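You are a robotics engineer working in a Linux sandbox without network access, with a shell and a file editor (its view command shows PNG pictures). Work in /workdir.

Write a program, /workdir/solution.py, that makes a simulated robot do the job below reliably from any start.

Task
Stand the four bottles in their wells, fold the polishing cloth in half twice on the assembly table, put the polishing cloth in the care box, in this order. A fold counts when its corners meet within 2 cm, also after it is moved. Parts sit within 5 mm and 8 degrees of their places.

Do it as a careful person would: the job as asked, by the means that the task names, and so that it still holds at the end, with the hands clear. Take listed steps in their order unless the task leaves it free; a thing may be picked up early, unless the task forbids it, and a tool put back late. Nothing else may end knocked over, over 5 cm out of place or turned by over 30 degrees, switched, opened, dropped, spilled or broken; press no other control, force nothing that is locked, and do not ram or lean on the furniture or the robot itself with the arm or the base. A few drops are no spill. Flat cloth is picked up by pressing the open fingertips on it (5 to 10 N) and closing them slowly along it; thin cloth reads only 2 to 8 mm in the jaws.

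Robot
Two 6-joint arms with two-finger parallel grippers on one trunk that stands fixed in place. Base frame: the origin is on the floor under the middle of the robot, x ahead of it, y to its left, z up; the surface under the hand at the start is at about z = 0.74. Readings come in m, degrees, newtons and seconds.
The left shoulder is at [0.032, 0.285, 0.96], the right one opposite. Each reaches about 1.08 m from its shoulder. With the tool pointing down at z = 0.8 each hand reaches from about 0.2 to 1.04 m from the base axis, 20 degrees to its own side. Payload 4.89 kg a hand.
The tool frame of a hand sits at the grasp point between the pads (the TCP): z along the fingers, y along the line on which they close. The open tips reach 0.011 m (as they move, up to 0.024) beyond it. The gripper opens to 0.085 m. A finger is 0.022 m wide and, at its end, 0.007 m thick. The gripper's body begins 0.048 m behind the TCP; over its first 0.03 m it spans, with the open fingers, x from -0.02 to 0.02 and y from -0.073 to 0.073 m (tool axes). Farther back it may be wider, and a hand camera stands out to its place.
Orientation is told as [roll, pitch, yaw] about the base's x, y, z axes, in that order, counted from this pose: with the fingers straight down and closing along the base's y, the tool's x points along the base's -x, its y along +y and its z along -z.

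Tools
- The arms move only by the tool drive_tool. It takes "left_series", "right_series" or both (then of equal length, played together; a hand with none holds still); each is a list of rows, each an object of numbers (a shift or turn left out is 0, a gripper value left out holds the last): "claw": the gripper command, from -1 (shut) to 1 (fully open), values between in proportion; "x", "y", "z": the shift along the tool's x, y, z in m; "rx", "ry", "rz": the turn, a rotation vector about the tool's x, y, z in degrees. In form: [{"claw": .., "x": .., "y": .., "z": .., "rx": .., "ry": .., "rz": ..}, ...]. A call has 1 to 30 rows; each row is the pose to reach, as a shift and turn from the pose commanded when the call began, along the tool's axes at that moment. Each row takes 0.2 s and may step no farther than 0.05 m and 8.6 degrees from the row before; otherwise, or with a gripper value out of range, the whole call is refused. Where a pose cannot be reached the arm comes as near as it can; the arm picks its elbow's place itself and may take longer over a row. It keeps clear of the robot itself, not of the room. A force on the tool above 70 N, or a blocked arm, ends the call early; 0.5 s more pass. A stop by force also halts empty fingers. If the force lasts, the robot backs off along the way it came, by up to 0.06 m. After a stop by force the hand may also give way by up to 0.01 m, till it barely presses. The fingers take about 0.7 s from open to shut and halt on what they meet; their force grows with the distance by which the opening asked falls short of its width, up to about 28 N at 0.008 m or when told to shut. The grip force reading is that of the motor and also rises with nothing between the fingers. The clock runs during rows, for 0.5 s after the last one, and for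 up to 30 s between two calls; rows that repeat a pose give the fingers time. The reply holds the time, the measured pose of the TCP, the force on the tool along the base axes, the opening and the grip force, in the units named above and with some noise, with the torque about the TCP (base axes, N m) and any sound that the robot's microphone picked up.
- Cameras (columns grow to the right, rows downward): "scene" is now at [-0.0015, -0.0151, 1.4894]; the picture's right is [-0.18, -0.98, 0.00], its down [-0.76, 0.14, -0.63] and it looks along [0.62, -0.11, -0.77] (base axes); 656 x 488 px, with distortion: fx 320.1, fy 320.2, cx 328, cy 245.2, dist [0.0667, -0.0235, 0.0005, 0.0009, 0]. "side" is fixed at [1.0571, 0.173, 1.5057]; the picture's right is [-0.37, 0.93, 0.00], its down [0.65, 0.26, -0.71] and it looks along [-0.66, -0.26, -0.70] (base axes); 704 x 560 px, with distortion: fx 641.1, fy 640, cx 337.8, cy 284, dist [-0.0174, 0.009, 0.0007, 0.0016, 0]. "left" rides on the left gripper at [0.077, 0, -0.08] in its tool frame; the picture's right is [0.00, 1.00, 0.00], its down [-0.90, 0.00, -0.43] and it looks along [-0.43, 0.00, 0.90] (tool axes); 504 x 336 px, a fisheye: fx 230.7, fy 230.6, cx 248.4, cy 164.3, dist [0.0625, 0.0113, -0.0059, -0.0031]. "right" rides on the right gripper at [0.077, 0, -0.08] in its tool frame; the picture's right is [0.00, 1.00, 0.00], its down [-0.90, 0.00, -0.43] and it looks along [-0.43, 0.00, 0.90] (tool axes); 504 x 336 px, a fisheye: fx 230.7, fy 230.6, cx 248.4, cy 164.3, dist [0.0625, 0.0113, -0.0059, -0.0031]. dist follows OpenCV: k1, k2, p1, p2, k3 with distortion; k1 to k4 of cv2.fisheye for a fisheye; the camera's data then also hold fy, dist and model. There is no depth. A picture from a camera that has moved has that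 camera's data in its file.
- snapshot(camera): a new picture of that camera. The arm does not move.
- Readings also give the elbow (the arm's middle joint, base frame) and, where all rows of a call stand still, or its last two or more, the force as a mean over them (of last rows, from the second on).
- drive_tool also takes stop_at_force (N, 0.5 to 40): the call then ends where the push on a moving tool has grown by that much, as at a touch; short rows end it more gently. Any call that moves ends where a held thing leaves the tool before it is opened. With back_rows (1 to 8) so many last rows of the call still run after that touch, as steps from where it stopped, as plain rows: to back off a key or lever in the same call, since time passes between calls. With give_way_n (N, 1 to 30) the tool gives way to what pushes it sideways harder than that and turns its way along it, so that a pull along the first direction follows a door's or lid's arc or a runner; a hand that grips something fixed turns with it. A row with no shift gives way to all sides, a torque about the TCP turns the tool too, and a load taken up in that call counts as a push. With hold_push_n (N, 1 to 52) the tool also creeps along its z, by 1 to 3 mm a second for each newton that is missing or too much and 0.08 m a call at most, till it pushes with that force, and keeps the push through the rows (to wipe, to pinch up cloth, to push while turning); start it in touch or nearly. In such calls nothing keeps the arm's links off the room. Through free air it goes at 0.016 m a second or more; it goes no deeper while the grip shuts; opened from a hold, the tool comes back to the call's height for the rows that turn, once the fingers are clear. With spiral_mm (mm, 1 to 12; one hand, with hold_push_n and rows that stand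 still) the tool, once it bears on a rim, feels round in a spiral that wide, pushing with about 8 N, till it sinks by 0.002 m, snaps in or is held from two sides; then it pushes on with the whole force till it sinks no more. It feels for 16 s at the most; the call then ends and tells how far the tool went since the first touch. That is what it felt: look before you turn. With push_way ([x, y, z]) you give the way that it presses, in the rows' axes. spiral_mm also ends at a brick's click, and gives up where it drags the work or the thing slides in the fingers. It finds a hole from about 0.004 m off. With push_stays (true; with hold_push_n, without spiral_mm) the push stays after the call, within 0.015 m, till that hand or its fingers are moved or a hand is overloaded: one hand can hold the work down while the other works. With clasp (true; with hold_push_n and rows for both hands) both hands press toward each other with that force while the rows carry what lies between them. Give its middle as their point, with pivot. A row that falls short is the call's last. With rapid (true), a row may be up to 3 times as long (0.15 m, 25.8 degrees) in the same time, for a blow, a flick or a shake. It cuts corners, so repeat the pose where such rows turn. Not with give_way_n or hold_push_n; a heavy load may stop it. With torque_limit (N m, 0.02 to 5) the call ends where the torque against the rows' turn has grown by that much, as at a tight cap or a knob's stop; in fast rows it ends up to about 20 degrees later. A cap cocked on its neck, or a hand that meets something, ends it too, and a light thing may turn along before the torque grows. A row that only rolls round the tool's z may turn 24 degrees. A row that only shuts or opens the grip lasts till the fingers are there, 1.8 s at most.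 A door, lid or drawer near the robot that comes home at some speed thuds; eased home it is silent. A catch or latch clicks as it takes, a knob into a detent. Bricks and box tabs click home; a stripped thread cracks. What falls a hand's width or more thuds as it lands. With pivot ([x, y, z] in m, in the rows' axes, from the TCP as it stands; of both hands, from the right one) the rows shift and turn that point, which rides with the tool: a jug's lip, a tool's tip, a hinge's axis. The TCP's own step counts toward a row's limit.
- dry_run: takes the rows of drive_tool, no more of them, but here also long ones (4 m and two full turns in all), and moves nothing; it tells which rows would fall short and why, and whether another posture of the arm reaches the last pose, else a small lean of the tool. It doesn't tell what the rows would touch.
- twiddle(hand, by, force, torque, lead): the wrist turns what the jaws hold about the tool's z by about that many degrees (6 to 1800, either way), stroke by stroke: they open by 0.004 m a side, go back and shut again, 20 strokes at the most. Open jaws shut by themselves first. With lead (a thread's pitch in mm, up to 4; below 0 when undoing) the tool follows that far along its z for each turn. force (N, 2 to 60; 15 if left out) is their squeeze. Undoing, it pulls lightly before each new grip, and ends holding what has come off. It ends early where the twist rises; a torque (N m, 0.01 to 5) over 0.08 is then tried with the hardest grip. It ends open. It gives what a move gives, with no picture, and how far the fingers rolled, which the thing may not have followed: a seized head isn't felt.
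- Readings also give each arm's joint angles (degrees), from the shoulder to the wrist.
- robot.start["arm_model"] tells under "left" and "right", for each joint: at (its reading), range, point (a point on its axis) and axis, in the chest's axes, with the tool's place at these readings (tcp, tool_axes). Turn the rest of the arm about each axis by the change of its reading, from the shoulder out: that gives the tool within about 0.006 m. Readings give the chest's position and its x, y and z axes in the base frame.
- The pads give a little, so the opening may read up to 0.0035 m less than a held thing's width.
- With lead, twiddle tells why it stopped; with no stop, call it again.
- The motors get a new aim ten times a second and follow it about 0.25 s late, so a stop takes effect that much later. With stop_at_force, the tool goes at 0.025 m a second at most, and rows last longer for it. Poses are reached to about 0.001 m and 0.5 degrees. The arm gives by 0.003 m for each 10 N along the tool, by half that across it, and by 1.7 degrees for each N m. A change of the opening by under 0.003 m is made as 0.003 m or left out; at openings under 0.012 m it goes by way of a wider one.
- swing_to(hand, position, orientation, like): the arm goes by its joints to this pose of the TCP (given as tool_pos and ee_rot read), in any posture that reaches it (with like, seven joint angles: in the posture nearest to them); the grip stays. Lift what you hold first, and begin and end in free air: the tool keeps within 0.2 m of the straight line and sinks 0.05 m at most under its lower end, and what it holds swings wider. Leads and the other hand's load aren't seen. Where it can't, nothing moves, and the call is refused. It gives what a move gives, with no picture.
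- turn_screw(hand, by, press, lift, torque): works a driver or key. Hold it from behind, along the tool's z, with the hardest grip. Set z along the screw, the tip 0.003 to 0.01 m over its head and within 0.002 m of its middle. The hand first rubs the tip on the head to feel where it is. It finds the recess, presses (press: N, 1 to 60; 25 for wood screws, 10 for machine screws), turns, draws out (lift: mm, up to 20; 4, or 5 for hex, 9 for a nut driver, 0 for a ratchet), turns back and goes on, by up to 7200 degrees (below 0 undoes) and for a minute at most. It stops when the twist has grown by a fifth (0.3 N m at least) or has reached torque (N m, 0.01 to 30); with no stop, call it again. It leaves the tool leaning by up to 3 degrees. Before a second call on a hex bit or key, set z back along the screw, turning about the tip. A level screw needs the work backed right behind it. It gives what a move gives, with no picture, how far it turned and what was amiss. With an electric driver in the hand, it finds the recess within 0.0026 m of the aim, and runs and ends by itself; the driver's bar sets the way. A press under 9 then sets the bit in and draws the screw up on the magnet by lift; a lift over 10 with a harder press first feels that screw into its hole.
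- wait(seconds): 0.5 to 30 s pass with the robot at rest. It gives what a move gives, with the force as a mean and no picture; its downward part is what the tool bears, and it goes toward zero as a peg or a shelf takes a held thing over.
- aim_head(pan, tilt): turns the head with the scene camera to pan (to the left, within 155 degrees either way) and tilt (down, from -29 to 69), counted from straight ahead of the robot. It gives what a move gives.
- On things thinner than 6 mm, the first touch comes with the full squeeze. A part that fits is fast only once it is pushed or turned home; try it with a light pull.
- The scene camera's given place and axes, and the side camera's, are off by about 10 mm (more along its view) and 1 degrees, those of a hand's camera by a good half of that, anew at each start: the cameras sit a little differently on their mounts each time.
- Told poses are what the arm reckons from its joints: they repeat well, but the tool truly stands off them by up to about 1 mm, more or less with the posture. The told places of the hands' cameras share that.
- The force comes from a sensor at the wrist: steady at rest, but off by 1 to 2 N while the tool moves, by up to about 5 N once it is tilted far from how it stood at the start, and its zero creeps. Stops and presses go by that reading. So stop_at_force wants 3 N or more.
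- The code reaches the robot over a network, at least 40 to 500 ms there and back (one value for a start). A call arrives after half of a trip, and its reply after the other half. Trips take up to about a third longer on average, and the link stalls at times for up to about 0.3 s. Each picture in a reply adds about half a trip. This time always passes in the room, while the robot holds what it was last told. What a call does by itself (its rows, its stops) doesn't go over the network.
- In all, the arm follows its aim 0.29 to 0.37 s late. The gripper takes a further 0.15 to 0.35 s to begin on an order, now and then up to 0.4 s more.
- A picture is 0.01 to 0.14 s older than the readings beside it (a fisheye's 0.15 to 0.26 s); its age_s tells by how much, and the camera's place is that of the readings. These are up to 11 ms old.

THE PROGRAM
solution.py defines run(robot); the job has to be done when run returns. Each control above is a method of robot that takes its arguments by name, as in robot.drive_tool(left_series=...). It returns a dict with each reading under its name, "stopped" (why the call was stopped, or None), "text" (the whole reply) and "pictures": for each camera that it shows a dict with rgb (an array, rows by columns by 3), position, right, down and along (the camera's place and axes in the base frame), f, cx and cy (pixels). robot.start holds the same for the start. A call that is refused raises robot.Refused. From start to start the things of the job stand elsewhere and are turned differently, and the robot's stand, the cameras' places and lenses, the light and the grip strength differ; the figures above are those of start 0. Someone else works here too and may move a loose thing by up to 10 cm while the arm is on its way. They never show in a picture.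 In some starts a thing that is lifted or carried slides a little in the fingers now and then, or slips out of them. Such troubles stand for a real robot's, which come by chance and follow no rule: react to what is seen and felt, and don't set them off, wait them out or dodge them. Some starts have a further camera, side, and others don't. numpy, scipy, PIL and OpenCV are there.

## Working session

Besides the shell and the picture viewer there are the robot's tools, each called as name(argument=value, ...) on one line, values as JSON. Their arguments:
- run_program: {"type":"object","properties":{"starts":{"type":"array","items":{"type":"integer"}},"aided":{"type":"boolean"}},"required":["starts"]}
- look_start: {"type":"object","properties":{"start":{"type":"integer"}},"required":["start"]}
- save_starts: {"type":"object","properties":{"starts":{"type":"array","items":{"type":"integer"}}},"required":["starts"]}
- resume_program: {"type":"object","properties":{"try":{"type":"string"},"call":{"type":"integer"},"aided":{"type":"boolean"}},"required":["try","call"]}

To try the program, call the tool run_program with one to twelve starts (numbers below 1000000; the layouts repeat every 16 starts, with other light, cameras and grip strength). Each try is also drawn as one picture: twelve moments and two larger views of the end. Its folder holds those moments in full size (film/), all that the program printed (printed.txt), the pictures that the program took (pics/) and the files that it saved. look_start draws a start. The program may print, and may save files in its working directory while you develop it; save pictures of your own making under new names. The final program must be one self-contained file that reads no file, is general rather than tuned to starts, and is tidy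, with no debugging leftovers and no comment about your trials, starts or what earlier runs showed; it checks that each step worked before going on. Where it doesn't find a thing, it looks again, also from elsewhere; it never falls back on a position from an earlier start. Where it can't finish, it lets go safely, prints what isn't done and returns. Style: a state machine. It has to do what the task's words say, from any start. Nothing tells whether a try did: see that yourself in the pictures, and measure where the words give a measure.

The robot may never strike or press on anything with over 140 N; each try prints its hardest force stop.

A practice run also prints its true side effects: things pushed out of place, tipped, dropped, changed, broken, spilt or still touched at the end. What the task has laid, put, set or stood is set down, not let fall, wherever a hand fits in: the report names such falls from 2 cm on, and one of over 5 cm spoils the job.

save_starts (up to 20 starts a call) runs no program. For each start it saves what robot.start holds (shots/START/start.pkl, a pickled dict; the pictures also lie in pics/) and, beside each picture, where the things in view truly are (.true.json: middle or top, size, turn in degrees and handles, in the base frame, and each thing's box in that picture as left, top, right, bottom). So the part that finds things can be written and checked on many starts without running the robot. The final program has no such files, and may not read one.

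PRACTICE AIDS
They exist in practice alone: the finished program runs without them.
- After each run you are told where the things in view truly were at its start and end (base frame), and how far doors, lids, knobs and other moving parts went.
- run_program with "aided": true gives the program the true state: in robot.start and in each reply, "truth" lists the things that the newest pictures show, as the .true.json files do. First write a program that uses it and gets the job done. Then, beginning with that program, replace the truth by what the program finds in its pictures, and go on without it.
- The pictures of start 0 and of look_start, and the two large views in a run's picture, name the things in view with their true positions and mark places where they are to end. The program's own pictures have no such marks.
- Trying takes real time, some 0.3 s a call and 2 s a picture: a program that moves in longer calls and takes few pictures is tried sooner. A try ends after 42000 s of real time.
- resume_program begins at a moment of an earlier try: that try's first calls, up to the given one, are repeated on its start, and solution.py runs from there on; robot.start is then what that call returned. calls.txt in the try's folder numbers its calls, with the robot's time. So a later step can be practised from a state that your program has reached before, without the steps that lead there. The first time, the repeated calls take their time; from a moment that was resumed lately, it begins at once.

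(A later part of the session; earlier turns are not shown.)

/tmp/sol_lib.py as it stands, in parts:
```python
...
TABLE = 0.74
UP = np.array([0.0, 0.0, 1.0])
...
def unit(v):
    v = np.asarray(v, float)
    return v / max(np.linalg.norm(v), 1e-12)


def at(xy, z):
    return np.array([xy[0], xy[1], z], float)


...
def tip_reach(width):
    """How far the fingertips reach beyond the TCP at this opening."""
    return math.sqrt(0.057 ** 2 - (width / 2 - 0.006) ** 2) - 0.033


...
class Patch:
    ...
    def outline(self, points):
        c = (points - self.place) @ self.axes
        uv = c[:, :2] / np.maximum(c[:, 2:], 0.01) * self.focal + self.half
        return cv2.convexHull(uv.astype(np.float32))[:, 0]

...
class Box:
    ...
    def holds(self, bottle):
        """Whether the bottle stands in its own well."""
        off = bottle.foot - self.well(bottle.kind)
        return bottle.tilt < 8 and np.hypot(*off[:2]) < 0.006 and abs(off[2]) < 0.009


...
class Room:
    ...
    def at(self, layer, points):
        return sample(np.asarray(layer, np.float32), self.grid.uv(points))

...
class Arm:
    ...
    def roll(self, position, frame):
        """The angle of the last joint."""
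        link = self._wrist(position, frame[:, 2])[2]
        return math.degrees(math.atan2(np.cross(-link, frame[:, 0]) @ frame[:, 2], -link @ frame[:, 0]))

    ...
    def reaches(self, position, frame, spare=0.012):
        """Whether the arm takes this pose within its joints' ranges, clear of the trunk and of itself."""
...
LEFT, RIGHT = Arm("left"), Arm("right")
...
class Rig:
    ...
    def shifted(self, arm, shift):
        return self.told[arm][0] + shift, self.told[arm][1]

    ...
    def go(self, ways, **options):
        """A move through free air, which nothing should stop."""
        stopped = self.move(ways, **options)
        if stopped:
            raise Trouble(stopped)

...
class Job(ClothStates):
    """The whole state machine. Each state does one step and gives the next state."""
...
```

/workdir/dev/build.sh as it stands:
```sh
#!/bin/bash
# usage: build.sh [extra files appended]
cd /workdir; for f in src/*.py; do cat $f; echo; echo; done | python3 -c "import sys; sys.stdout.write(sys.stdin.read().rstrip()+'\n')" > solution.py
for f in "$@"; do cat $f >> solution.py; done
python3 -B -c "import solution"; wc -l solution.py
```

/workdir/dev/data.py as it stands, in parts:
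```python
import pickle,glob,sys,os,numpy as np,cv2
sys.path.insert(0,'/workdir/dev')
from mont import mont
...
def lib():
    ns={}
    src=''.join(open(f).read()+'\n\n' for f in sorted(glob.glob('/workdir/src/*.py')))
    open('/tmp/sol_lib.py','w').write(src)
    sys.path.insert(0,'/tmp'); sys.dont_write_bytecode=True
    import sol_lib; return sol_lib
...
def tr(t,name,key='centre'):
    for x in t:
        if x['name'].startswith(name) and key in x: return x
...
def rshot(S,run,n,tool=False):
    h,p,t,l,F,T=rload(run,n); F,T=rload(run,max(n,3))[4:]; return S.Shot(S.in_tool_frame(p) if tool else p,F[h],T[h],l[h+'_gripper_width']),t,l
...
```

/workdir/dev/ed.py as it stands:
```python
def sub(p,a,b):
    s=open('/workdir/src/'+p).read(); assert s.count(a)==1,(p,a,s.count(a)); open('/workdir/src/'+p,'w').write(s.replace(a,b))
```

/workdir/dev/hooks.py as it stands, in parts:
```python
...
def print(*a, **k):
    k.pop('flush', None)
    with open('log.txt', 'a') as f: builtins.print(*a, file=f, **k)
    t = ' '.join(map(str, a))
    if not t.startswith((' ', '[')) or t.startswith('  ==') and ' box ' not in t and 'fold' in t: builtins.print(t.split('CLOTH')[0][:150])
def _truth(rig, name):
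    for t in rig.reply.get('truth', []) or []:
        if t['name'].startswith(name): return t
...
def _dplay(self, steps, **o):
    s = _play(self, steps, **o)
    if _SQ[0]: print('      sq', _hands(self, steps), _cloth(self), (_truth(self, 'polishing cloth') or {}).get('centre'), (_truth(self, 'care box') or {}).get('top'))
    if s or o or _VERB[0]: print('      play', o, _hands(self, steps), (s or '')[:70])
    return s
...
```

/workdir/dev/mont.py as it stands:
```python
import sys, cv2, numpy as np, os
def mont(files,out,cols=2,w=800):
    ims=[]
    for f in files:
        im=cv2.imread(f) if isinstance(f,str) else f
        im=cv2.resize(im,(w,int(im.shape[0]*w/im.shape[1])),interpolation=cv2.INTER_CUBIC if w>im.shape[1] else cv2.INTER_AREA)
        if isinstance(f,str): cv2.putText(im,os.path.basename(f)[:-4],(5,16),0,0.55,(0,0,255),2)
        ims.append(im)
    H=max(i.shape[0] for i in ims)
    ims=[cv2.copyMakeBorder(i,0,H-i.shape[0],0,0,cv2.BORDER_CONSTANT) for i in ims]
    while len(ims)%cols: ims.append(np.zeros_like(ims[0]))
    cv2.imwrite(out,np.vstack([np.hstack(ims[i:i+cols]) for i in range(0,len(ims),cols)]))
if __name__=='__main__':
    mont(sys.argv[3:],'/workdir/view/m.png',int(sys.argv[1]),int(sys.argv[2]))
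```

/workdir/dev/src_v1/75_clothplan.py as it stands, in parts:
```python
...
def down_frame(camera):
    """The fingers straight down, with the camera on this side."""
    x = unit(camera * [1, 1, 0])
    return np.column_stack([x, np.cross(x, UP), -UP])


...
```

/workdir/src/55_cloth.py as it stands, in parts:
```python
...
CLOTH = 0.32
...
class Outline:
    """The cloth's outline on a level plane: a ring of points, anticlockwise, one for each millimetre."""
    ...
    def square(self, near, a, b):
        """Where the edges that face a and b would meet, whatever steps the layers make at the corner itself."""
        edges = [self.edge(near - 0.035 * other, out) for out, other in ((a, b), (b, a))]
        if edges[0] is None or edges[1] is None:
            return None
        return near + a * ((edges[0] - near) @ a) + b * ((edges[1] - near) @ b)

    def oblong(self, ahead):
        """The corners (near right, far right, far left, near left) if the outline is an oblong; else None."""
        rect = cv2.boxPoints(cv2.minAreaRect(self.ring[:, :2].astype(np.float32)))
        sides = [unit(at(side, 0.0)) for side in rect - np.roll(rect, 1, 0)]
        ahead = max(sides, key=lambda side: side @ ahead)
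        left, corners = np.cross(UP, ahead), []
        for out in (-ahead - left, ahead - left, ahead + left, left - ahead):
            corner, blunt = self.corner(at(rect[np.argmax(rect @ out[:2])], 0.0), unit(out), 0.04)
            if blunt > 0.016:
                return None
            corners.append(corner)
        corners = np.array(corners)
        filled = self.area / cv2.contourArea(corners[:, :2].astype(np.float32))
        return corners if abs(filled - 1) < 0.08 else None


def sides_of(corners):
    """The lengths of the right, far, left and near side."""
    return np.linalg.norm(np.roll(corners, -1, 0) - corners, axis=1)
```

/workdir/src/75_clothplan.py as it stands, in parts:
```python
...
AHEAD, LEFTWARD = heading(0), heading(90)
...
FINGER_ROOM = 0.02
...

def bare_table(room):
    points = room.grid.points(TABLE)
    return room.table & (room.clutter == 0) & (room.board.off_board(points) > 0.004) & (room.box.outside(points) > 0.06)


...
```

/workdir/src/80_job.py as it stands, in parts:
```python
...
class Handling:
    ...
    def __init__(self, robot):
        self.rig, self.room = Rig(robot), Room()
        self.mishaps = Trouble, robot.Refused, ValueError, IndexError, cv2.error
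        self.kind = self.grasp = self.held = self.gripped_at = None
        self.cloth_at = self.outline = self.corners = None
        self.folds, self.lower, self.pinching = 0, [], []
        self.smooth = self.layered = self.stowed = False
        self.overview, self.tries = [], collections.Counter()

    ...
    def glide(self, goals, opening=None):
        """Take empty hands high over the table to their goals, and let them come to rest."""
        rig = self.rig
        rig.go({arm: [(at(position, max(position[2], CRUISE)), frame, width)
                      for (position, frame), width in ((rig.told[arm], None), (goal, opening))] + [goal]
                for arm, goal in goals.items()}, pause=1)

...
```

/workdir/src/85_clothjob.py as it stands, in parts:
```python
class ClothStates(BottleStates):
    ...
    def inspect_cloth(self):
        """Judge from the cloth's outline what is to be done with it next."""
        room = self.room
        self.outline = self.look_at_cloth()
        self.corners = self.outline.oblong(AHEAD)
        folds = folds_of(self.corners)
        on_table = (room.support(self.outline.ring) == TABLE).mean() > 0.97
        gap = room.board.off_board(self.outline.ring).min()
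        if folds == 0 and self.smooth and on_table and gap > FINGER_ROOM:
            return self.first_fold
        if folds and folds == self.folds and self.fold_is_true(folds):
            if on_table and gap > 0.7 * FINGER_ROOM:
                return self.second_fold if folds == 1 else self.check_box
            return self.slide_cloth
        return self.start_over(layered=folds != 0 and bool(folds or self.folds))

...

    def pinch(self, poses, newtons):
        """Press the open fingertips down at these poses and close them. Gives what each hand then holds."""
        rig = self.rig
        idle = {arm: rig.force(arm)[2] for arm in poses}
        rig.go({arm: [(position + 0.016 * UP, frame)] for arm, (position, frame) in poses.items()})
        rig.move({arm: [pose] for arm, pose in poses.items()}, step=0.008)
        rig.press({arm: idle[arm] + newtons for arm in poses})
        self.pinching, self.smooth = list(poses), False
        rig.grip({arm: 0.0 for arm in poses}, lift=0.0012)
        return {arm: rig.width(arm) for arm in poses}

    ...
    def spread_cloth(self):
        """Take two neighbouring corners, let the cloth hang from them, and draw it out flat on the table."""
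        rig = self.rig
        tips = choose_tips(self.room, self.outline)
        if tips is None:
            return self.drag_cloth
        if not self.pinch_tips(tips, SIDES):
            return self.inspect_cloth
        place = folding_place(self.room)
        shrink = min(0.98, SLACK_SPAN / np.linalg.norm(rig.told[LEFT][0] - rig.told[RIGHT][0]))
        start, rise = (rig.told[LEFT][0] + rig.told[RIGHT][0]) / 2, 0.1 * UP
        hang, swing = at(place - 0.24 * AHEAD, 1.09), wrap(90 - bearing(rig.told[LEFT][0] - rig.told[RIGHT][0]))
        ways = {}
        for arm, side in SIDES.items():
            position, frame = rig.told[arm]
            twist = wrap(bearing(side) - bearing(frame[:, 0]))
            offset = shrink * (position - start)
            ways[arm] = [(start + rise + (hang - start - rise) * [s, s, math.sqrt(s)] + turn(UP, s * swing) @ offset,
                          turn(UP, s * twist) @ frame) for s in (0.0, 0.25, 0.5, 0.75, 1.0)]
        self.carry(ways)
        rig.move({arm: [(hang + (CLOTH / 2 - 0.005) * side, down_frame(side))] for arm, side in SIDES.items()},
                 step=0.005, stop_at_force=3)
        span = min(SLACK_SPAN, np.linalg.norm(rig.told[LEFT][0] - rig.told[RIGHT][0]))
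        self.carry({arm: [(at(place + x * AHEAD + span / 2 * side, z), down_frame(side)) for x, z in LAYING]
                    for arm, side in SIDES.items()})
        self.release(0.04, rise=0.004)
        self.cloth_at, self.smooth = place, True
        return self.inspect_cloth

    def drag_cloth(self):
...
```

View /workdir/view/m.png

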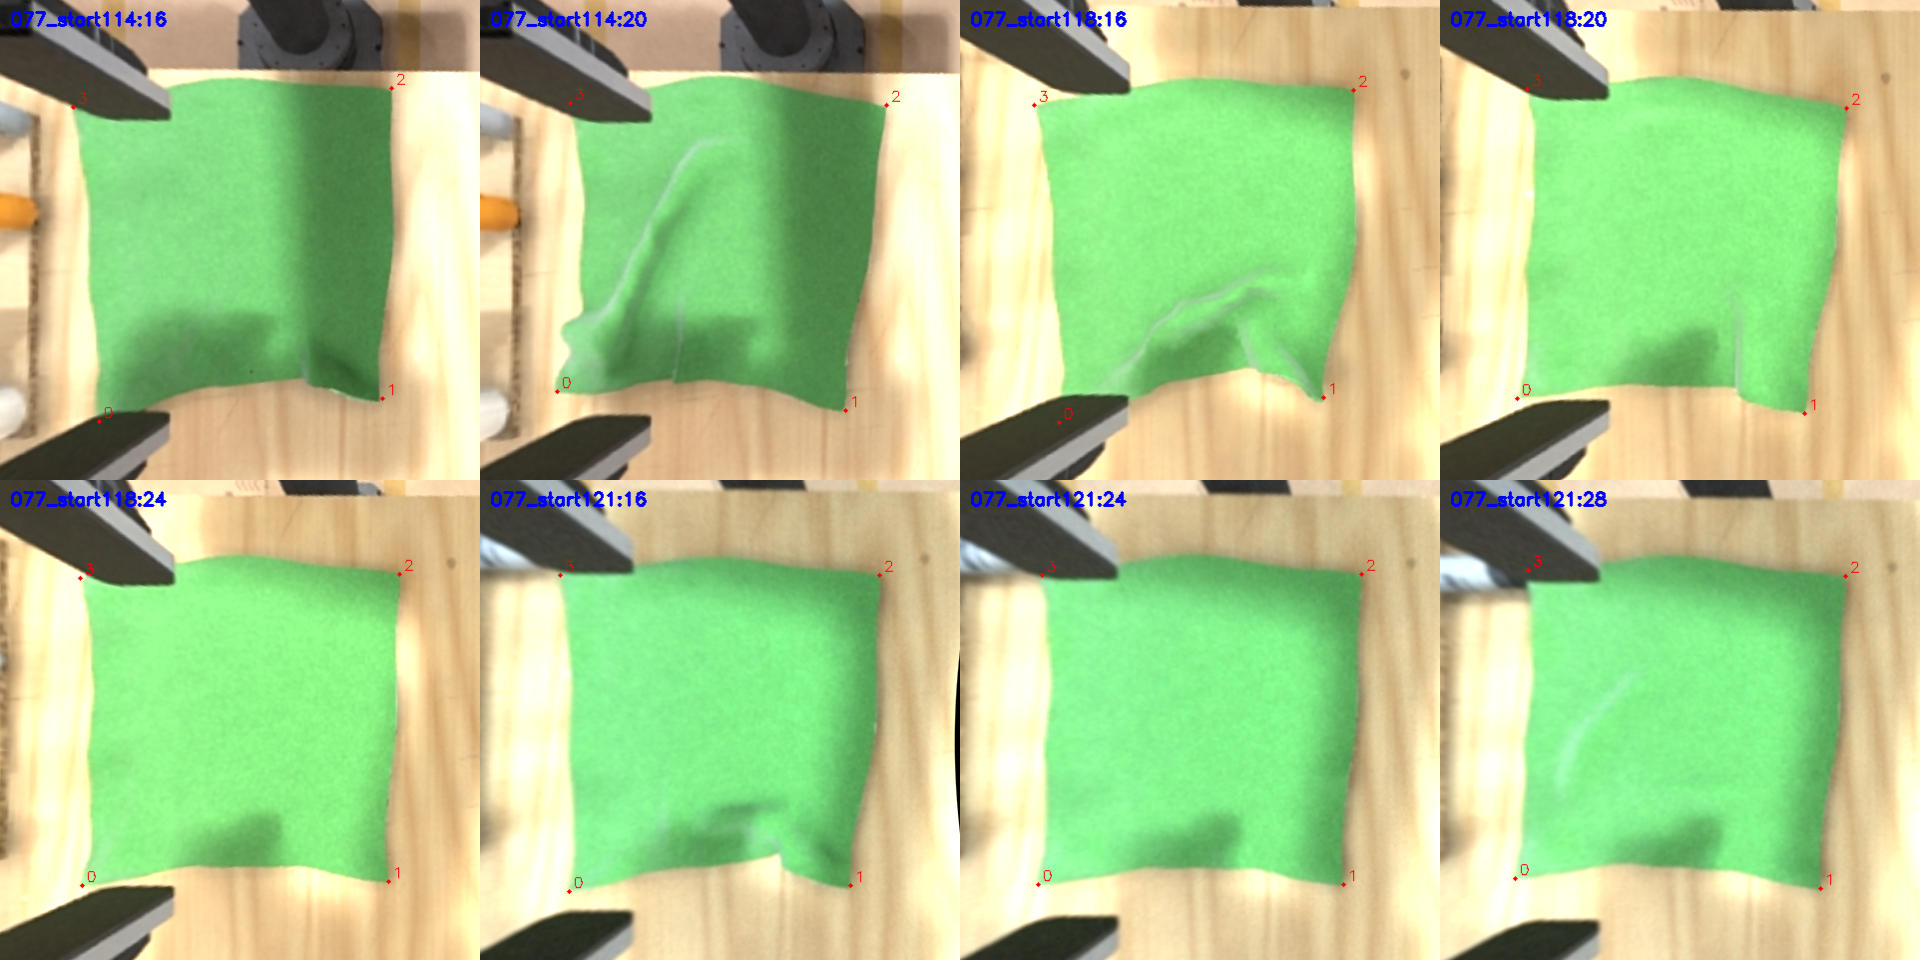

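```bash
cd /workdir; python3 - <<'EOF'
import sys; sys.path.insert(0,'dev')
from ed import sub
sub('55_cloth.py','''    def oblong(self, ahead):
        """The corners (near right, far right, far left, near left) if the outline is an oblong; else None."""
        rect = cv2.boxPoints(cv2.minAreaRect(self.ring[:, :2].astype(np.float32)))
        sides = [unit(at(side, 0.0)) for side in rect - np.roll(rect, 1, 0)]
        ahead = max(sides, key=lambda side: side @ ahead)
        left, corners = np.cross(UP, ahead), []
        for out in (-ahead - left, ahead - left, ahead + left, left - ahead):
            corner, blunt = self.corner(at(rect[np.argmax(rect @ out[:2])], 0.0), unit(out), 0.04)
''','''    def diagonals(self, ahead):
        """The ways (near right, far right, far left, near left) to the corners of the least oblong around the outline."""
        rect = cv2.boxPoints(cv2.minAreaRect(self.ring[:, :2].astype(np.float32)))
        ahead = max((unit(at(side, 0.0)) for side in rect - np.roll(rect, 1, 0)), key=lambda side: side @ ahead)
        left = np.cross(UP, ahead)
        return [unit(out) for out in (-ahead - left, ahead - left, ahead + left, left - ahead)]

    def farthest(self, out):
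        return self.ring[np.argmax(self.ring @ out)]

    def oblong(self, ahead):
        """The corners, in the order of the diagonals, if the outline is an oblong; else None."""
        corners = []
        for out in self.diagonals(ahead):
            corner, blunt = self.corner(self.farthest(out), out, 0.01)
''')
sub('75_clothplan.py','''def bare_table(room):''','''def smoothing(outline):
    """For each hand, a spot near a far corner and the shift that squares the cloth; None if it is too far from square."""
    near_right, far_right, far_left, near_left = map(outline.farthest, outline.diagonals(AHEAD))
    left, strokes = unit(near_left - near_right), {}
    ahead = np.cross(left, UP)
    for arm, corner, side in ((LEFT, far_left, left), (RIGHT, far_right, -left)):
        shift = (near_right + near_left) / 2 + (CLOTH + 0.008) * ahead + CLOTH / 2 * side - corner
        spot = corner - 0.016 * (ahead + side)
        if np.linalg.norm(shift) > 0.06 or not arm.reaches(at(spot + shift, TABLE + 0.06), down_frame(side), spare=0.002):
            return None
        strokes[arm] = (at(spot, TABLE + 0.001 + tip_reach(0.0)), down_frame(side)), shift
    return strokes if abs(np.linalg.norm(near_left - near_right) - CLOTH) < 0.016 else None


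def bare_table(room):''')
sub('85_clothjob.py','''        if folds == 0 and self.smooth and on_table and gap > FINGER_ROOM:
            return self.first_fold
''','''        if self.spread and on_table and gap > FINGER_ROOM:
            ridged = folds != 0 or self.outline.area < 0.93 * CLOTH ** 2
            if ridged and self.tries["smooth"] < 2 and self.outline.area > 0.8 * CLOTH ** 2 and smoothing(self.outline):
                return self.smooth_cloth
            if folds == 0:
                return self.first_fold
''')
sub('85_clothjob.py','''    def pinch(self, poses, newtons):
        """Press the open fingertips down at these poses and close them. Gives what each hand then holds."""
        rig = self.rig
''','''    def touch(self, poses, newtons):
        """Press the fingertips down on the cloth at these poses."""
        rig = self.rig
''')
sub('85_clothjob.py','''        self.pinching, self.smooth = list(poses), False
''','''
    def pinch(self, poses, newtons):
        """Press the open fingertips down at these poses and close them. Gives what each hand then holds."""
        rig = self.rig
        self.touch(poses, newtons)
        self.pinching, self.spread = list(poses), False
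''')
sub('85_clothjob.py','''        self.cloth_at, self.smooth = place, True
        return self.inspect_cloth
''','''        self.cloth_at, self.spread, self.tries["smooth"] = place, True, 0
        return self.inspect_cloth

    def smooth_cloth(self):
        """Draw the ridges out of the open cloth, with a fingertip on each far corner."""
        rig, strokes = self.rig, smoothing(self.outline)
        self.tries["smooth"] += 1
        self.glide({arm: (position + 0.04 * UP, frame) for arm, ((position, frame), _) in strokes.items()}, 0.0)
        self.touch({arm: pose for arm, (pose, _) in strokes.items()}, 4.0)
        rig.go({arm: [rig.shifted(arm, shift)] for arm, (_, shift) in strokes.items()}, step=0.004, pause=1)
        rig.go({arm: [rig.shifted(arm, rise * UP) for rise in (0.004, 0.008, 0.06)] for arm in strokes})
        return self.inspect_cloth
''')
sub('80_job.py','self.smooth = self.layered','self.spread = self.layered')
EOF
grep -n "self.smooth\b" src/*.py
cat > dev/respread.py <<'EOF'
_RS = [0]; _insp = Job.inspect_cloth
def _insp2(self):
    was = self.spread
    r = _insp(self)
    if was and self.folds == 0:
        t = _truth(self.rig, 'polishing cloth')
        print('area %.4f' % self.outline.area, None if self.corners is None else (sides_of(self.corners) * 1000).round(), t and '%.2f top %.3f' % (t['lies_open'], t['top_z']), r.__name__)
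    if r.__name__ == 'first_fold' and _RS[0] < 2:
        _RS[0] += 1; self.tries['spread'] = 0; return self.spread_cloth
    if r.__name__ in ('check_box', 'drag_cloth'): return self.finish
    return r
_insp2.__name__ = 'inspect_cloth'
Job.inspect_cloth = _insp2
Job.finish = lambda self: None
EOF
dev/build.sh dev/hooks.py dev/nobottles.py dev/respread.py
cat > /tmp/t.py <<'EOF'
import sys; sys.path.insert(0,'/workdir/dev')
from data import *
S=lib()
for run,ns in (('077_start114',(12,16,20,24,28,32)),('077_start118',(12,16,20,24)),('077_start121',(12,16,20,24,28)),('076_start54',(35,39,48,63,67,73,77)),('076_start50',(33,38,42))):
  for n in ns:
    try:
        a,t,_=rshot(S,run,n); b,_,_=rshot(S,run,n+1); c=tr(t,'polishing cloth')
        o=S.Outline([a,b],0.744,S.at(c['centre'],0),0.36); k=o.oblong(S.AHEAD); m=S.smoothing(o)
        print(run,n,'%.4f'%o.area,None if k is None else (S.sides_of(k)*1000).round(), m and [(s[:2]*1000).round() for _,s in m.values()])
    except Exception as e: print(run,n,repr(e))
EOF
python3 /tmp/t.py
```

```text
2488 solution.py
077_start114 12 0.0961 [306. 316. 311. 319.] [array([23., -7.]), array([ 26., -17.])]
077_start114 16 0.0918 [319. 279. 316. 321.] [array([18., 33.]), array([ 16., -11.])]
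077_start114 20 0.0873 [292. 291. 311. 318.] [array([28., 41.]), array([40.,  3.])]
077_start114 24 0.0944 [307. 303. 310. 320.] [array([22., 16.]), array([25., -2.])]
077_start114 28 0.0892 [276. 287. 314. 321.] [array([16., 38.]), array([55.,  8.])]
077_start114 32 0.0849 [260. 273. 316. 320.] None
077_start118 12 0.0962 [308. 316. 315. 312.] [array([20., -4.]), array([ 24., -15.])]
077_start118 16 0.0890 [321. 267. 297. 314.] [array([27., 44.]), array([ 12., -14.])]
077_start118 20 0.0915 [311. 284. 307. 317.] [array([27., 23.]), array([ 22., -18.])]
077_start118 24 0.0936 [313. 307. 312. 316.] [array([19., 22.]), array([20.,  2.])]
077_start121 12 0.0976 [308. 318. 313. 319.] [array([19., -7.]), array([ 24., -15.])]
077_start121 16 0.0927 [318. 278. 318. 321.] [array([18., 31.]), array([ 15., -11.])]
077_start121 20 0.0941 [310. 302. 312. 322.] [array([21., 18.]), array([21., -3.])]
077_start121 24 0.0955 [314. 306. 313. 322.] [array([19., 19.]), array([19., -0.])]
077_start121 28 0.0954 [310. 305. 315. 322.] [array([17., 22.]), array([23.,  3.])]
076_start54 35 0.0792 [303. 299. 327. 242.] None
076_start54 39 0.0931 [314. 287. 321. 323.] [array([11., 14.]), array([ 21., -22.])]
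076_start54 48 0.0847 [309. 323. 220. 320.] None
076_start54 63 0.0871 None [array([11., 47.]), array([51., 16.])]
076_start54 67 0.0918 [304. 306. 314. 324.] [array([15., 38.]), array([28., 17.])]
076_start54 73 0.0491 [139. 319. 158. 330.] None
076_start54 77 0.0247 [154. 156. 153. 161.] None
076_start50 33 0.0962 None [array([19., -3.]), array([ 27., -12.])]
076_start50 38 0.0513 [158. 317. 157. 326.] None
076_start50 42 0.0263 [165. 164. 158. 159.] None
```

```bash
cd /workdir; grep "inspect_cloth\|seen\|first_fold" runs/076_start50/log.txt | cut -c1-150; cat > /tmp/t.py <<'EOF'
import sys; sys.path.insert(0,'/workdir/dev')
from data import *
S=lib()
run,n='076_start50',33
a,t,_=rshot(S,run,n); b,_,_=rshot(S,run,n+1); c=tr(t,'polishing cloth')
o=S.Outline([a,b],0.744,S.at(c['centre'],0),0.36)
for out in o.diagonals(S.AHEAD): print(o.farthest(out),o.corner(o.farthest(out),out,0.01))
EOF
python3 /tmp/t.py
```

```text
[  779 real, t 168.2, call 77, pic 27] inspect_cloth 
    seen None area 0.0177 CLOTH (806 222 4) (731 148 2) (662 277 4) (800 91 11) open 0.21 top 0.823
[ 1038 real, t 201.1, call 91, pic 31] inspect_cloth 
    seen ('(497 -22) (802 -15) (812 298) (498 297)', array([305., 313., 314., 319.])) area 0.0964 CLOTH (496 -23 3) (497 299 3) (810 297 3) (799 -15 4
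[ 1056 real, t 204.2, call 94, pic 33] first_fold 
[ 1417 real, t 239.0, call 107, pic 37] inspect_cloth 
    seen ('(498 -18) (655 -9) (674 307) (516 306)', array([157., 317., 158., 325.])) area 0.0514 CLOTH (500 -19 3) (511 301 3) (514 305 11) (493 -7 12
[ 1706 real, t 271.9, call 121, pic 41] inspect_cloth 
    seen ('(493 132) (658 127) (670 290) (512 289)', array([166., 163., 157., 158.])) area 0.0263 CLOTH (524 278 22) (508 284 3) (511 289 9) (517 287 
[ 0.4991 -0.0199  0.    ] (array([ 0.4974, -0.0218,  0.    ]), np.float64(0.002537116562997452))
[ 0.8003 -0.0117  0.    ] (array([ 0.8014, -0.0148,  0.    ]), np.float64(0.0033290961026210468))
[0.8106 0.2986 0.    ] (array([0.8131, 0.298 , 0.    ]), np.float64(0.002523636383445453))
[0.5016 0.297  0.    ] (None, inf)
```

run_program(starts=[112,114,117,120,118,128,133,136], aided=true)

```text
start 112: the program ran to its end; ended at 187 s after 108 calls; force stops 0; side effects: none; picture: runs/078_start112/film.png
truly, at the start (base frame, m): sealer bottle middle [0.554, -0.173, 0.806], turned 78.0 degrees; cleaner bottle middle [0.687, -0.127, 0.814], turned -17.0 degrees; polish bottle middle [0.613, -0.171, 0.799], turned -77.0 degrees; filler bottle middle [0.471, -0.179, 0.793], turned 16.0 degrees; polishing cloth middle [0.538, 0.115, 0.765], its own corners [[0.608, 0.18, 0.744], [0.549, 0.093, 0.742], [0.456, 0.205, 0.744], [0.628, 0.05, 0.751]], 20% lying open; assembly table top [0.76, -0.14, 0.74], turned -90.0 degrees; care box top [0.534, -0.335, 0.756], turned -90.0 degrees; care box middle [0.57, -0.335, 0.774], turned -90.0 degrees; care kit board middle [0.57, -0.28, 0.746], turned -90.0 degrees; purple t-shirt middle [0.737, -0.708, 0.784], its own corners (two of the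 hem, then the upper outer ends) [[0.745, -0.802, 0.743], [0.719, -0.698, 0.742], [0.866, -0.789, 0.752], [0.678, -0.777, 0.741]], the middle of its top edge [0.769, -0.598, 0.745], 12% lying open
truly, at the end (base frame, m): sealer bottle middle [0.554, -0.173, 0.806], turned 78.0 degrees; cleaner bottle middle [0.687, -0.127, 0.814], turned -17.0 degrees; polish bottle middle [0.613, -0.171, 0.799], turned -77.0 degrees; filler bottle middle [0.471, -0.179, 0.793], turned 16.0 degrees; polishing cloth middle [0.549, 0.217, 0.753], its own corners [[0.464, 0.294, 0.754], [0.482, 0.302, 0.748], [0.479, 0.294, 0.743], [0.488, 0.293, 0.765]], 27% lying open; assembly table top [0.76, -0.14, 0.74], turned -90.0 degrees; care box top [0.534, -0.335, 0.756], turned -90.0 degrees
area 0.0980 [308. 317. 318. 318.] 1.00 top 0.749 first_fold
area 0.0913 [321. 267. 304. 320.] 0.94 top 0.774 smooth_cloth
area 0.0989 [323. 317. 317. 319.] 1.00 top 0.748 first_fold
area 0.0940 [313. 306. 305. 319.] 0.96 top 0.754 smooth_cloth
area 0.0989 [322. 323. 318. 317.] 1.00 top 0.748 first_fold
  == fold1 c1-c2 [4. 7. 7.] c0-c3 [-18.  15.   2.] max 23 
  == fold2 c3-c2 [ 9. -1. 22.] c0-c2 [-15.   0.  11.] c1-c2 [3. 8. 5.] max 24

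start 114: the program ran to its end; ended at 200 s after 106 calls; force stops 0; side effects: none; picture: runs/078_start114/film.png
truly, at the start (base frame, m): sealer bottle middle [0.532, -0.128, 0.806], turned 107.0 degrees; cleaner bottle middle [0.801, -0.075, 0.814], turned 165.0 degrees; polish bottle middle [0.609, -0.058, 0.799], turned -115.0 degrees; filler bottle middle [0.521, -0.061, 0.793], turned 83.0 degrees; polishing cloth middle [0.725, 0.173, 0.765], its own corners [[0.806, 0.222, 0.744], [0.731, 0.148, 0.742], [0.662, 0.277, 0.744], [0.8, 0.091, 0.751]], 21% lying open; assembly table top [0.86, -0.09, 0.74], turned -90.0 degrees; care box top [0.634, -0.285, 0.756], turned -90.0 degrees; care box middle [0.67, -0.285, 0.774], turned -90.0 degrees; care kit board middle [0.67, -0.23, 0.746], turned -90.0 degrees
truly, at the end (base frame, m): sealer bottle middle [0.532, -0.128, 0.806], turned 107.0 degrees; cleaner bottle middle [0.815, -0.096, 0.814], turned 155.0 degrees; polish bottle middle [0.609, -0.058, 0.799], turned -115.0 degrees; filler bottle middle [0.521, -0.061, 0.793], turned 83.0 degrees; polishing cloth middle [0.577, 0.226, 0.753], its own corners [[0.494, 0.301, 0.751], [0.508, 0.31, 0.747], [0.502, 0.302, 0.743], [0.514, 0.3, 0.764]], 28% lying open; assembly table top [0.86, -0.09, 0.74], turned -90.0 degrees; care box top [0.634, -0.285, 0.756], turned -90.0 degrees
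area 0.0962 [305. 316. 313. 319.] 0.98 top 0.749 first_fold
area 0.0922 [316. 279. 319. 319.] 0.95 top 0.761 smooth_cloth
area 0.0988 [322. 318. 319. 317.] 1.00 top 0.747 first_fold
area 0.0919 [313. 280. 312. 318.] 0.94 top 0.767 smooth_cloth
area 0.0983 [321. 317. 317. 315.] 1.00 top 0.747 first_fold
  == fold1 c1-c2 [7. 7. 8.] c0-c3 [-16.  15.   5.] max 22 
  == fold2 c3-c2 [12. -2. 21.] c0-c2 [-8. -1.  8.] c1-c2 [6. 8. 4.] max 20

start 117: the program ran to its end; ended at 235 s after 128 calls; force stops 0; side effects: none; picture: runs/078_start117/film.png
truly, at the start (base frame, m): sealer bottle middle [0.434, -0.258, 0.806], turned 2.0 degrees; cleaner bottle middle [0.578, -0.313, 0.814], turned 144.0 degrees; polish bottle middle [0.372, -0.281, 0.799], turned -151.0 degrees; filler bottle middle [0.444, -0.324, 0.793], turned 63.0 degrees; polishing cloth middle [0.466, -0.031, 0.765], its own corners [[0.543, 0.027, 0.744], [0.476, -0.054, 0.742], [0.394, 0.066, 0.744], [0.55, -0.104, 0.751]], 20% lying open; assembly table top [0.66, -0.29, 0.74], turned -90.0 degrees; care box top [0.434, -0.485, 0.756], turned -90.0 degrees; care box middle [0.47, -0.485, 0.774], turned -90.0 degrees; care kit board middle [0.47, -0.43, 0.746], turned -90.0 degrees; purple t-shirt middle [0.637, -0.858, 0.784], its own corners (two of the hem, then the upper outer ends) [[0.645, -0.952, 0.743], [0.619, -0.848, 0.742], [0.766, -0.939, 0.752], [0.578, -0.927, 0.741]], the middle of its top edge [0.669, -0.748, 0.745], 12% lying open
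truly, at the end (base frame, m): sealer bottle middle [0.434, -0.258, 0.806], turned 2.0 degrees; cleaner bottle middle [0.578, -0.313, 0.814], turned 144.0 degrees; polish bottle middle [0.372, -0.281, 0.799], turned -151.0 degrees; filler bottle middle [0.444, -0.324, 0.793], turned 63.0 degrees; polishing cloth middle [0.486, 0.054, 0.753], its own corners [[0.403, 0.128, 0.756], [0.411, 0.134, 0.749], [0.409, 0.125, 0.743], [0.423, 0.13, 0.766]], 27% lying open; assembly table top [0.66, -0.29, 0.74], turned -90.0 degrees; care box top [0.434, -0.485, 0.756], turned -90.0 degrees
area 0.0979 [304. 317. 316. 321.] 1.00 top 0.749 first_fold
spread_cloth: a tip of the cloth was missed
area 0.0897 [314. 267. 321. 321.] 0.92 top 0.762 smooth_cloth
area 0.0993 [322. 318. 317. 320.] 1.00 top 0.748 first_fold
area 0.0900 [316. 266. 315. 321.] 0.93 top 0.772 smooth_cloth
area 0.1000 [321. 320. 319. 321.] 1.00 top 0.748 first_fold
  == fold1 c1-c2 [ 3.  9. 10.] c0-c3 [-15.  12.   5.] max 19 
  == fold2 c3-c2 [14.  5. 23.] c0-c2 [-6.  3. 13.] c1-c2 [2. 9. 6.] max 20

start 120: the program ran to its end; ended at 201 s after 108 calls; force stops 0; side effects: none; picture: runs/078_start120/film.png
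truly, at the start (base frame, m): sealer bottle middle [0.524, -0.221, 0.806], turned -132.0 degrees; cleaner bottle middle [0.693, -0.215, 0.814], turned -55.0 degrees; polish bottle middle [0.613, -0.273, 0.799], turned -37.0 degrees; filler bottle middle [0.438, -0.213, 0.793], turned -34.0 degrees; polishing cloth middle [0.567, -0.041, 0.765], its own corners [[0.618, 0.04, 0.744], [0.584, -0.06, 0.742], [0.465, 0.023, 0.744], [0.671, -0.08, 0.751]], 21% lying open; assembly table top [0.76, -0.24, 0.74], turned -90.0 degrees; care box top [0.534, -0.435, 0.756], turned -90.0 degrees; care box middle [0.57, -0.435, 0.774], turned -90.0 degrees; care kit board middle [0.57, -0.38, 0.746], turned -90.0 degrees
truly, at the end (base frame, m): sealer bottle middle [0.524, -0.221, 0.806], turned -132.0 degrees; cleaner bottle middle [0.693, -0.215, 0.814], turned -55.0 degrees; polish bottle middle [0.613, -0.273, 0.799], turned -37.0 degrees; filler bottle middle [0.438, -0.213, 0.793], turned -34.0 degrees; polishing cloth middle [0.54, 0.101, 0.753], its own corners [[0.457, 0.173, 0.754], [0.458, 0.177, 0.748], [0.466, 0.174, 0.743], [0.47, 0.169, 0.764]], 27% lying open; assembly table top [0.76, -0.24, 0.74], turned -90.0 degrees; care box top [0.534, -0.435, 0.756], turned -90.0 degrees
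area 0.0971 [307. 316. 315. 319.] 1.00 top 0.749 first_fold
area 0.0910 [318. 262. 323. 322.] 0.93 top 0.770 smooth_cloth
area 0.0992 [322. 319. 319. 320.] 1.00 top 0.749 first_fold
area 0.0928 [313. 290. 310. 322.] 0.95 top 0.762 smooth_cloth
area 0.0990 [321. 319. 321. 320.] 1.00 top 0.747 first_fold
  == fold1 c1-c2 [-8.  3. 10.] c0-c3 [-9.  7.  5.] max 11 
  == fold2 c3-c2 [ 4. -5. 21.] c0-c2 [-9. -1. 11.] c1-c2 [-8.  3.  5.] max 14

start 118: the program ran to its end; ended at 236 s after 132 calls; force stops 0; side effects: none; picture: runs/078_start118/film.png
truly, at the start (base frame, m): sealer bottle middle [0.38, -0.12, 0.761], turned 11.0 degrees; cleaner bottle middle [0.663, -0.269, 0.814], turned 14.0 degrees; polish bottle middle [0.582, -0.275, 0.799], turned -95.0 degrees; filler bottle middle [0.533, -0.206, 0.793], turned 47.0 degrees; polishing cloth middle [0.564, -0.041, 0.765], its own corners [[0.606, 0.045, 0.744], [0.583, -0.058, 0.742], [0.455, 0.013, 0.743], [0.671, -0.068, 0.751]], 21% lying open; assembly table top [0.76, -0.24, 0.74], turned -90.0 degrees; care box top [0.534, -0.435, 0.756], turned -90.0 degrees; care box middle [0.57, -0.435, 0.774], turned -90.0 degrees; care kit board middle [0.57, -0.38, 0.746], turned -90.0 degrees; purple t-shirt middle [0.737, -0.808, 0.784], its own corners (two of the hem, then the upper outer ends) [[0.745, -0.902, 0.743], [0.719, -0.798, 0.742], [0.866, -0.889, 0.752], [0.678, -0.877, 0.741]], the middle of its top edge [0.769, -0.698, 0.745], 12% lying open
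truly, at the end (base frame, m): sealer bottle middle [0.601, -0.076, 0.761], turned 18.0 degrees; cleaner bottle middle [0.663, -0.269, 0.814], turned 14.0 degrees; polish bottle middle [0.582, -0.275, 0.799], turned -95.0 degrees; filler bottle middle [0.533, -0.206, 0.793], turned 47.0 degrees; polishing cloth middle [0.586, 0.038, 0.747], its own corners [[0.728, -0.134, 0.743], [0.752, 0.175, 0.744], [0.444, 0.201, 0.743], [0.46, -0.117, 0.743]], 90% lying open; assembly table top [0.76, -0.24, 0.74], turned -90.0 degrees; care box top [0.534, -0.435, 0.756], turned -90.0 degrees; care kit board middle [0.57, -0.38, 0.746], turned -90.0 degrees; care box middle [0.57, -0.435, 0.774], turned -90.0 degrees
area 0.0969 [307. 317. 317. 315.] 1.00 top 0.748 first_fold
area 0.0904 [318. 281. 313. 315.] 0.92 top 0.772 smooth_cloth
area 0.0980 [323. 326. 319. 314.] 1.00 top 0.748 first_fold
area 0.0910 [282. 293. 306. 309.] 0.93 top 0.762 spread_cloth
area 0.0901 [310. 296. 306. 284.] 0.91 top 0.794 spread_cloth
area 0.0888 [266. 311. 309. 304.] 0.93 top 0.792 spread_cloth
area 0.0873 [269. 312. 310. 311.] 0.91 top 0.787 spread_cloth
area 0.0871 [270. 310. 307. 313.] 0.90 top 0.787 drag_cloth

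start 128: the program ran to its end; ended at 237 s after 117 calls; force stops 0; side effects: none; picture: runs/078_start128/film.png
truly, at the start (base frame, m): sealer bottle middle [0.554, -0.173, 0.806], turned 78.0 degrees; cleaner bottle middle [0.687, -0.127, 0.814], turned -17.0 degrees; polish bottle middle [0.613, -0.171, 0.799], turned -77.0 degrees; filler bottle middle [0.471, -0.179, 0.793], turned 16.0 degrees; polishing cloth middle [0.538, 0.115, 0.765], its own corners [[0.608, 0.18, 0.744], [0.549, 0.093, 0.742], [0.456, 0.205, 0.744], [0.628, 0.05, 0.751]], 20% lying open; assembly table top [0.76, -0.14, 0.74], turned -90.0 degrees; care box top [0.534, -0.335, 0.756], turned -90.0 degrees; care box middle [0.57, -0.335, 0.774], turned -90.0 degrees; care kit board middle [0.57, -0.28, 0.746], turned -90.0 degrees
truly, at the end (base frame, m): sealer bottle middle [0.554, -0.173, 0.806], turned 78.0 degrees; cleaner bottle middle [0.687, -0.127, 0.814], turned -17.0 degrees; polish bottle middle [0.613, -0.171, 0.799], turned -77.0 degrees; filler bottle middle [0.471, -0.179, 0.793], turned 16.0 degrees; polishing cloth middle [0.562, 0.175, 0.753], its own corners [[0.483, 0.258, 0.753], [0.492, 0.261, 0.747], [0.488, 0.239, 0.765], [0.489, 0.245, 0.756]], 27% lying open; assembly table top [0.76, -0.14, 0.74], turned -90.0 degrees; care box top [0.534, -0.335, 0.756], turned -90.0 degrees; care kit board middle [0.57, -0.28, 0.746], turned -90.0 degrees
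area 0.0956 [304. 312. 313. 315.] 1.00 top 0.749 first_fold
area 0.0856 None 0.90 top 0.768 smooth_cloth
area 0.0944 [316. 312. 311. 315.] 0.99 top 0.751 smooth_cloth
area 0.0970 [314. 318. 315. 311.] 1.00 top 0.746 first_fold
area 0.0874 [316. 254. 322. 319.] 0.91 top 0.766 smooth_cloth
area 0.0962 [312. 316. 316. 315.] 1.00 top 0.752 first_fold
  == fold1 c0-c1 [-9. -4.  6.] c3-c2 [-4. 10. 11.] max 11 
  == fold2 c2-c1 [ -4. -22.  18.] c3-c1 [ -3. -16.   9.] c0-c1 [-9. -3.  6.] max 22

start 133: the program ran to its end; ended at 188 s after 110 calls; force stops 0; side effects: none; picture: runs/078_start133/film.png
truly, at the start (base frame, m): sealer bottle middle [0.434, -0.258, 0.806], turned 2.0 degrees; cleaner bottle middle [0.578, -0.313, 0.814], turned 144.0 degrees; polish bottle middle [0.372, -0.281, 0.799], turned -151.0 degrees; filler bottle middle [0.444, -0.324, 0.793], turned 63.0 degrees; polishing cloth middle [0.466, -0.031, 0.765], its own corners [[0.543, 0.027, 0.744], [0.476, -0.054, 0.742], [0.394, 0.066, 0.744], [0.55, -0.104, 0.751]], 20% lying open; assembly table top [0.66, -0.29, 0.74], turned -90.0 degrees; care box top [0.434, -0.485, 0.756], turned -90.0 degrees; care box middle [0.47, -0.485, 0.774], turned -90.0 degrees; care kit board middle [0.47, -0.43, 0.746], turned -90.0 degrees; purple t-shirt middle [0.637, -0.858, 0.784], its own corners (two of the hem, then the upper outer ends) [[0.645, -0.952, 0.743], [0.619, -0.848, 0.742], [0.766, -0.939, 0.752], [0.578, -0.927, 0.741]], the middle of its top edge [0.669, -0.748, 0.745], 12% lying open
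truly, at the end (base frame, m): sealer bottle middle [0.434, -0.258, 0.806], turned 2.0 degrees; cleaner bottle middle [0.578, -0.313, 0.814], turned 144.0 degrees; polish bottle middle [0.372, -0.281, 0.799], turned -151.0 degrees; filler bottle middle [0.444, -0.324, 0.793], turned 63.0 degrees; polishing cloth middle [0.483, 0.054, 0.753], its own corners [[0.401, 0.127, 0.757], [0.409, 0.135, 0.748], [0.408, 0.13, 0.743], [0.416, 0.124, 0.767]], 27% lying open; assembly table top [0.66, -0.29, 0.74], turned -90.0 degrees; care box top [0.434, -0.485, 0.756], turned -90.0 degrees
area 0.0974 [307. 318. 315. 319.] 1.00 top 0.749 first_fold
area 0.0897 None 0.92 top 0.778 smooth_cloth
area 0.0989 [323. 314. 317. 322.] 1.00 top 0.753 first_fold
area 0.0934 [307. 302. 308. 320.] 0.95 top 0.752 smooth_cloth
area 0.0992 [320. 319. 321. 320.] 1.00 top 0.748 first_fold
  == fold1 c1-c2 [1. 4. 6.] c0-c3 [-11.  11.   5.] max 16 
  == fold2 c3-c2 [ 8. -6. 24.] c0-c2 [-7. -3. 14.] c1-c2 [1. 5. 5.] max 15

start 136: the program ran to its end; ended at 206 s after 106 calls; force stops 0; side effects: none; picture: runs/078_start136/film.png
truly, at the start (base frame, m): sealer bottle middle [0.524, -0.221, 0.806], turned -132.0 degrees; cleaner bottle middle [0.693, -0.215, 0.814], turned -55.0 degrees; polish bottle middle [0.613, -0.273, 0.799], turned -37.0 degrees; filler bottle middle [0.438, -0.213, 0.793], turned -34.0 degrees; polishing cloth middle [0.567, -0.041, 0.765], its own corners [[0.618, 0.04, 0.744], [0.584, -0.06, 0.742], [0.465, 0.023, 0.744], [0.671, -0.08, 0.751]], 21% lying open; assembly table top [0.76, -0.24, 0.74], turned -90.0 degrees; care box top [0.534, -0.435, 0.756], turned -90.0 degrees; care box middle [0.57, -0.435, 0.774], turned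 -90.0 degrees; care kit board middle [0.57, -0.38, 0.746], turned -90.0 degrees
truly, at the end (base frame, m): sealer bottle middle [0.524, -0.221, 0.806], turned -132.0 degrees; cleaner bottle middle [0.693, -0.215, 0.814], turned -55.0 degrees; polish bottle middle [0.613, -0.273, 0.799], turned -37.0 degrees; filler bottle middle [0.438, -0.213, 0.793], turned -34.0 degrees; polishing cloth middle [0.555, 0.09, 0.753], its own corners [[0.469, 0.151, 0.755], [0.473, 0.159, 0.748], [0.467, 0.156, 0.743], [0.469, 0.147, 0.766]], 28% lying open; assembly table top [0.76, -0.24, 0.74], turned -90.0 degrees; care box top [0.534, -0.435, 0.756], turned -90.0 degrees
area 0.0975 [307. 319. 314. 318.] 1.00 top 0.749 first_fold
area 0.0886 None 0.89 top 0.775 smooth_cloth
area 0.0984 [319. 312. 321. 320.] 0.99 top 0.751 first_fold
area 0.0948 [311. 305. 309. 322.] 0.96 top 0.751 smooth_cloth
area 0.0995 [320. 321. 320. 321.] 1.00 top 0.748 first_fold
  == fold1 c1-c2 [ 9.  1. 13.] c0-c3 [ 0. 13. 12.] max 13 
  == fold2 c3-c2 [ 2. -9. 23.] c0-c2 [ 2. -5. 12.] c1-c2 [6. 3. 5.] max 13
```

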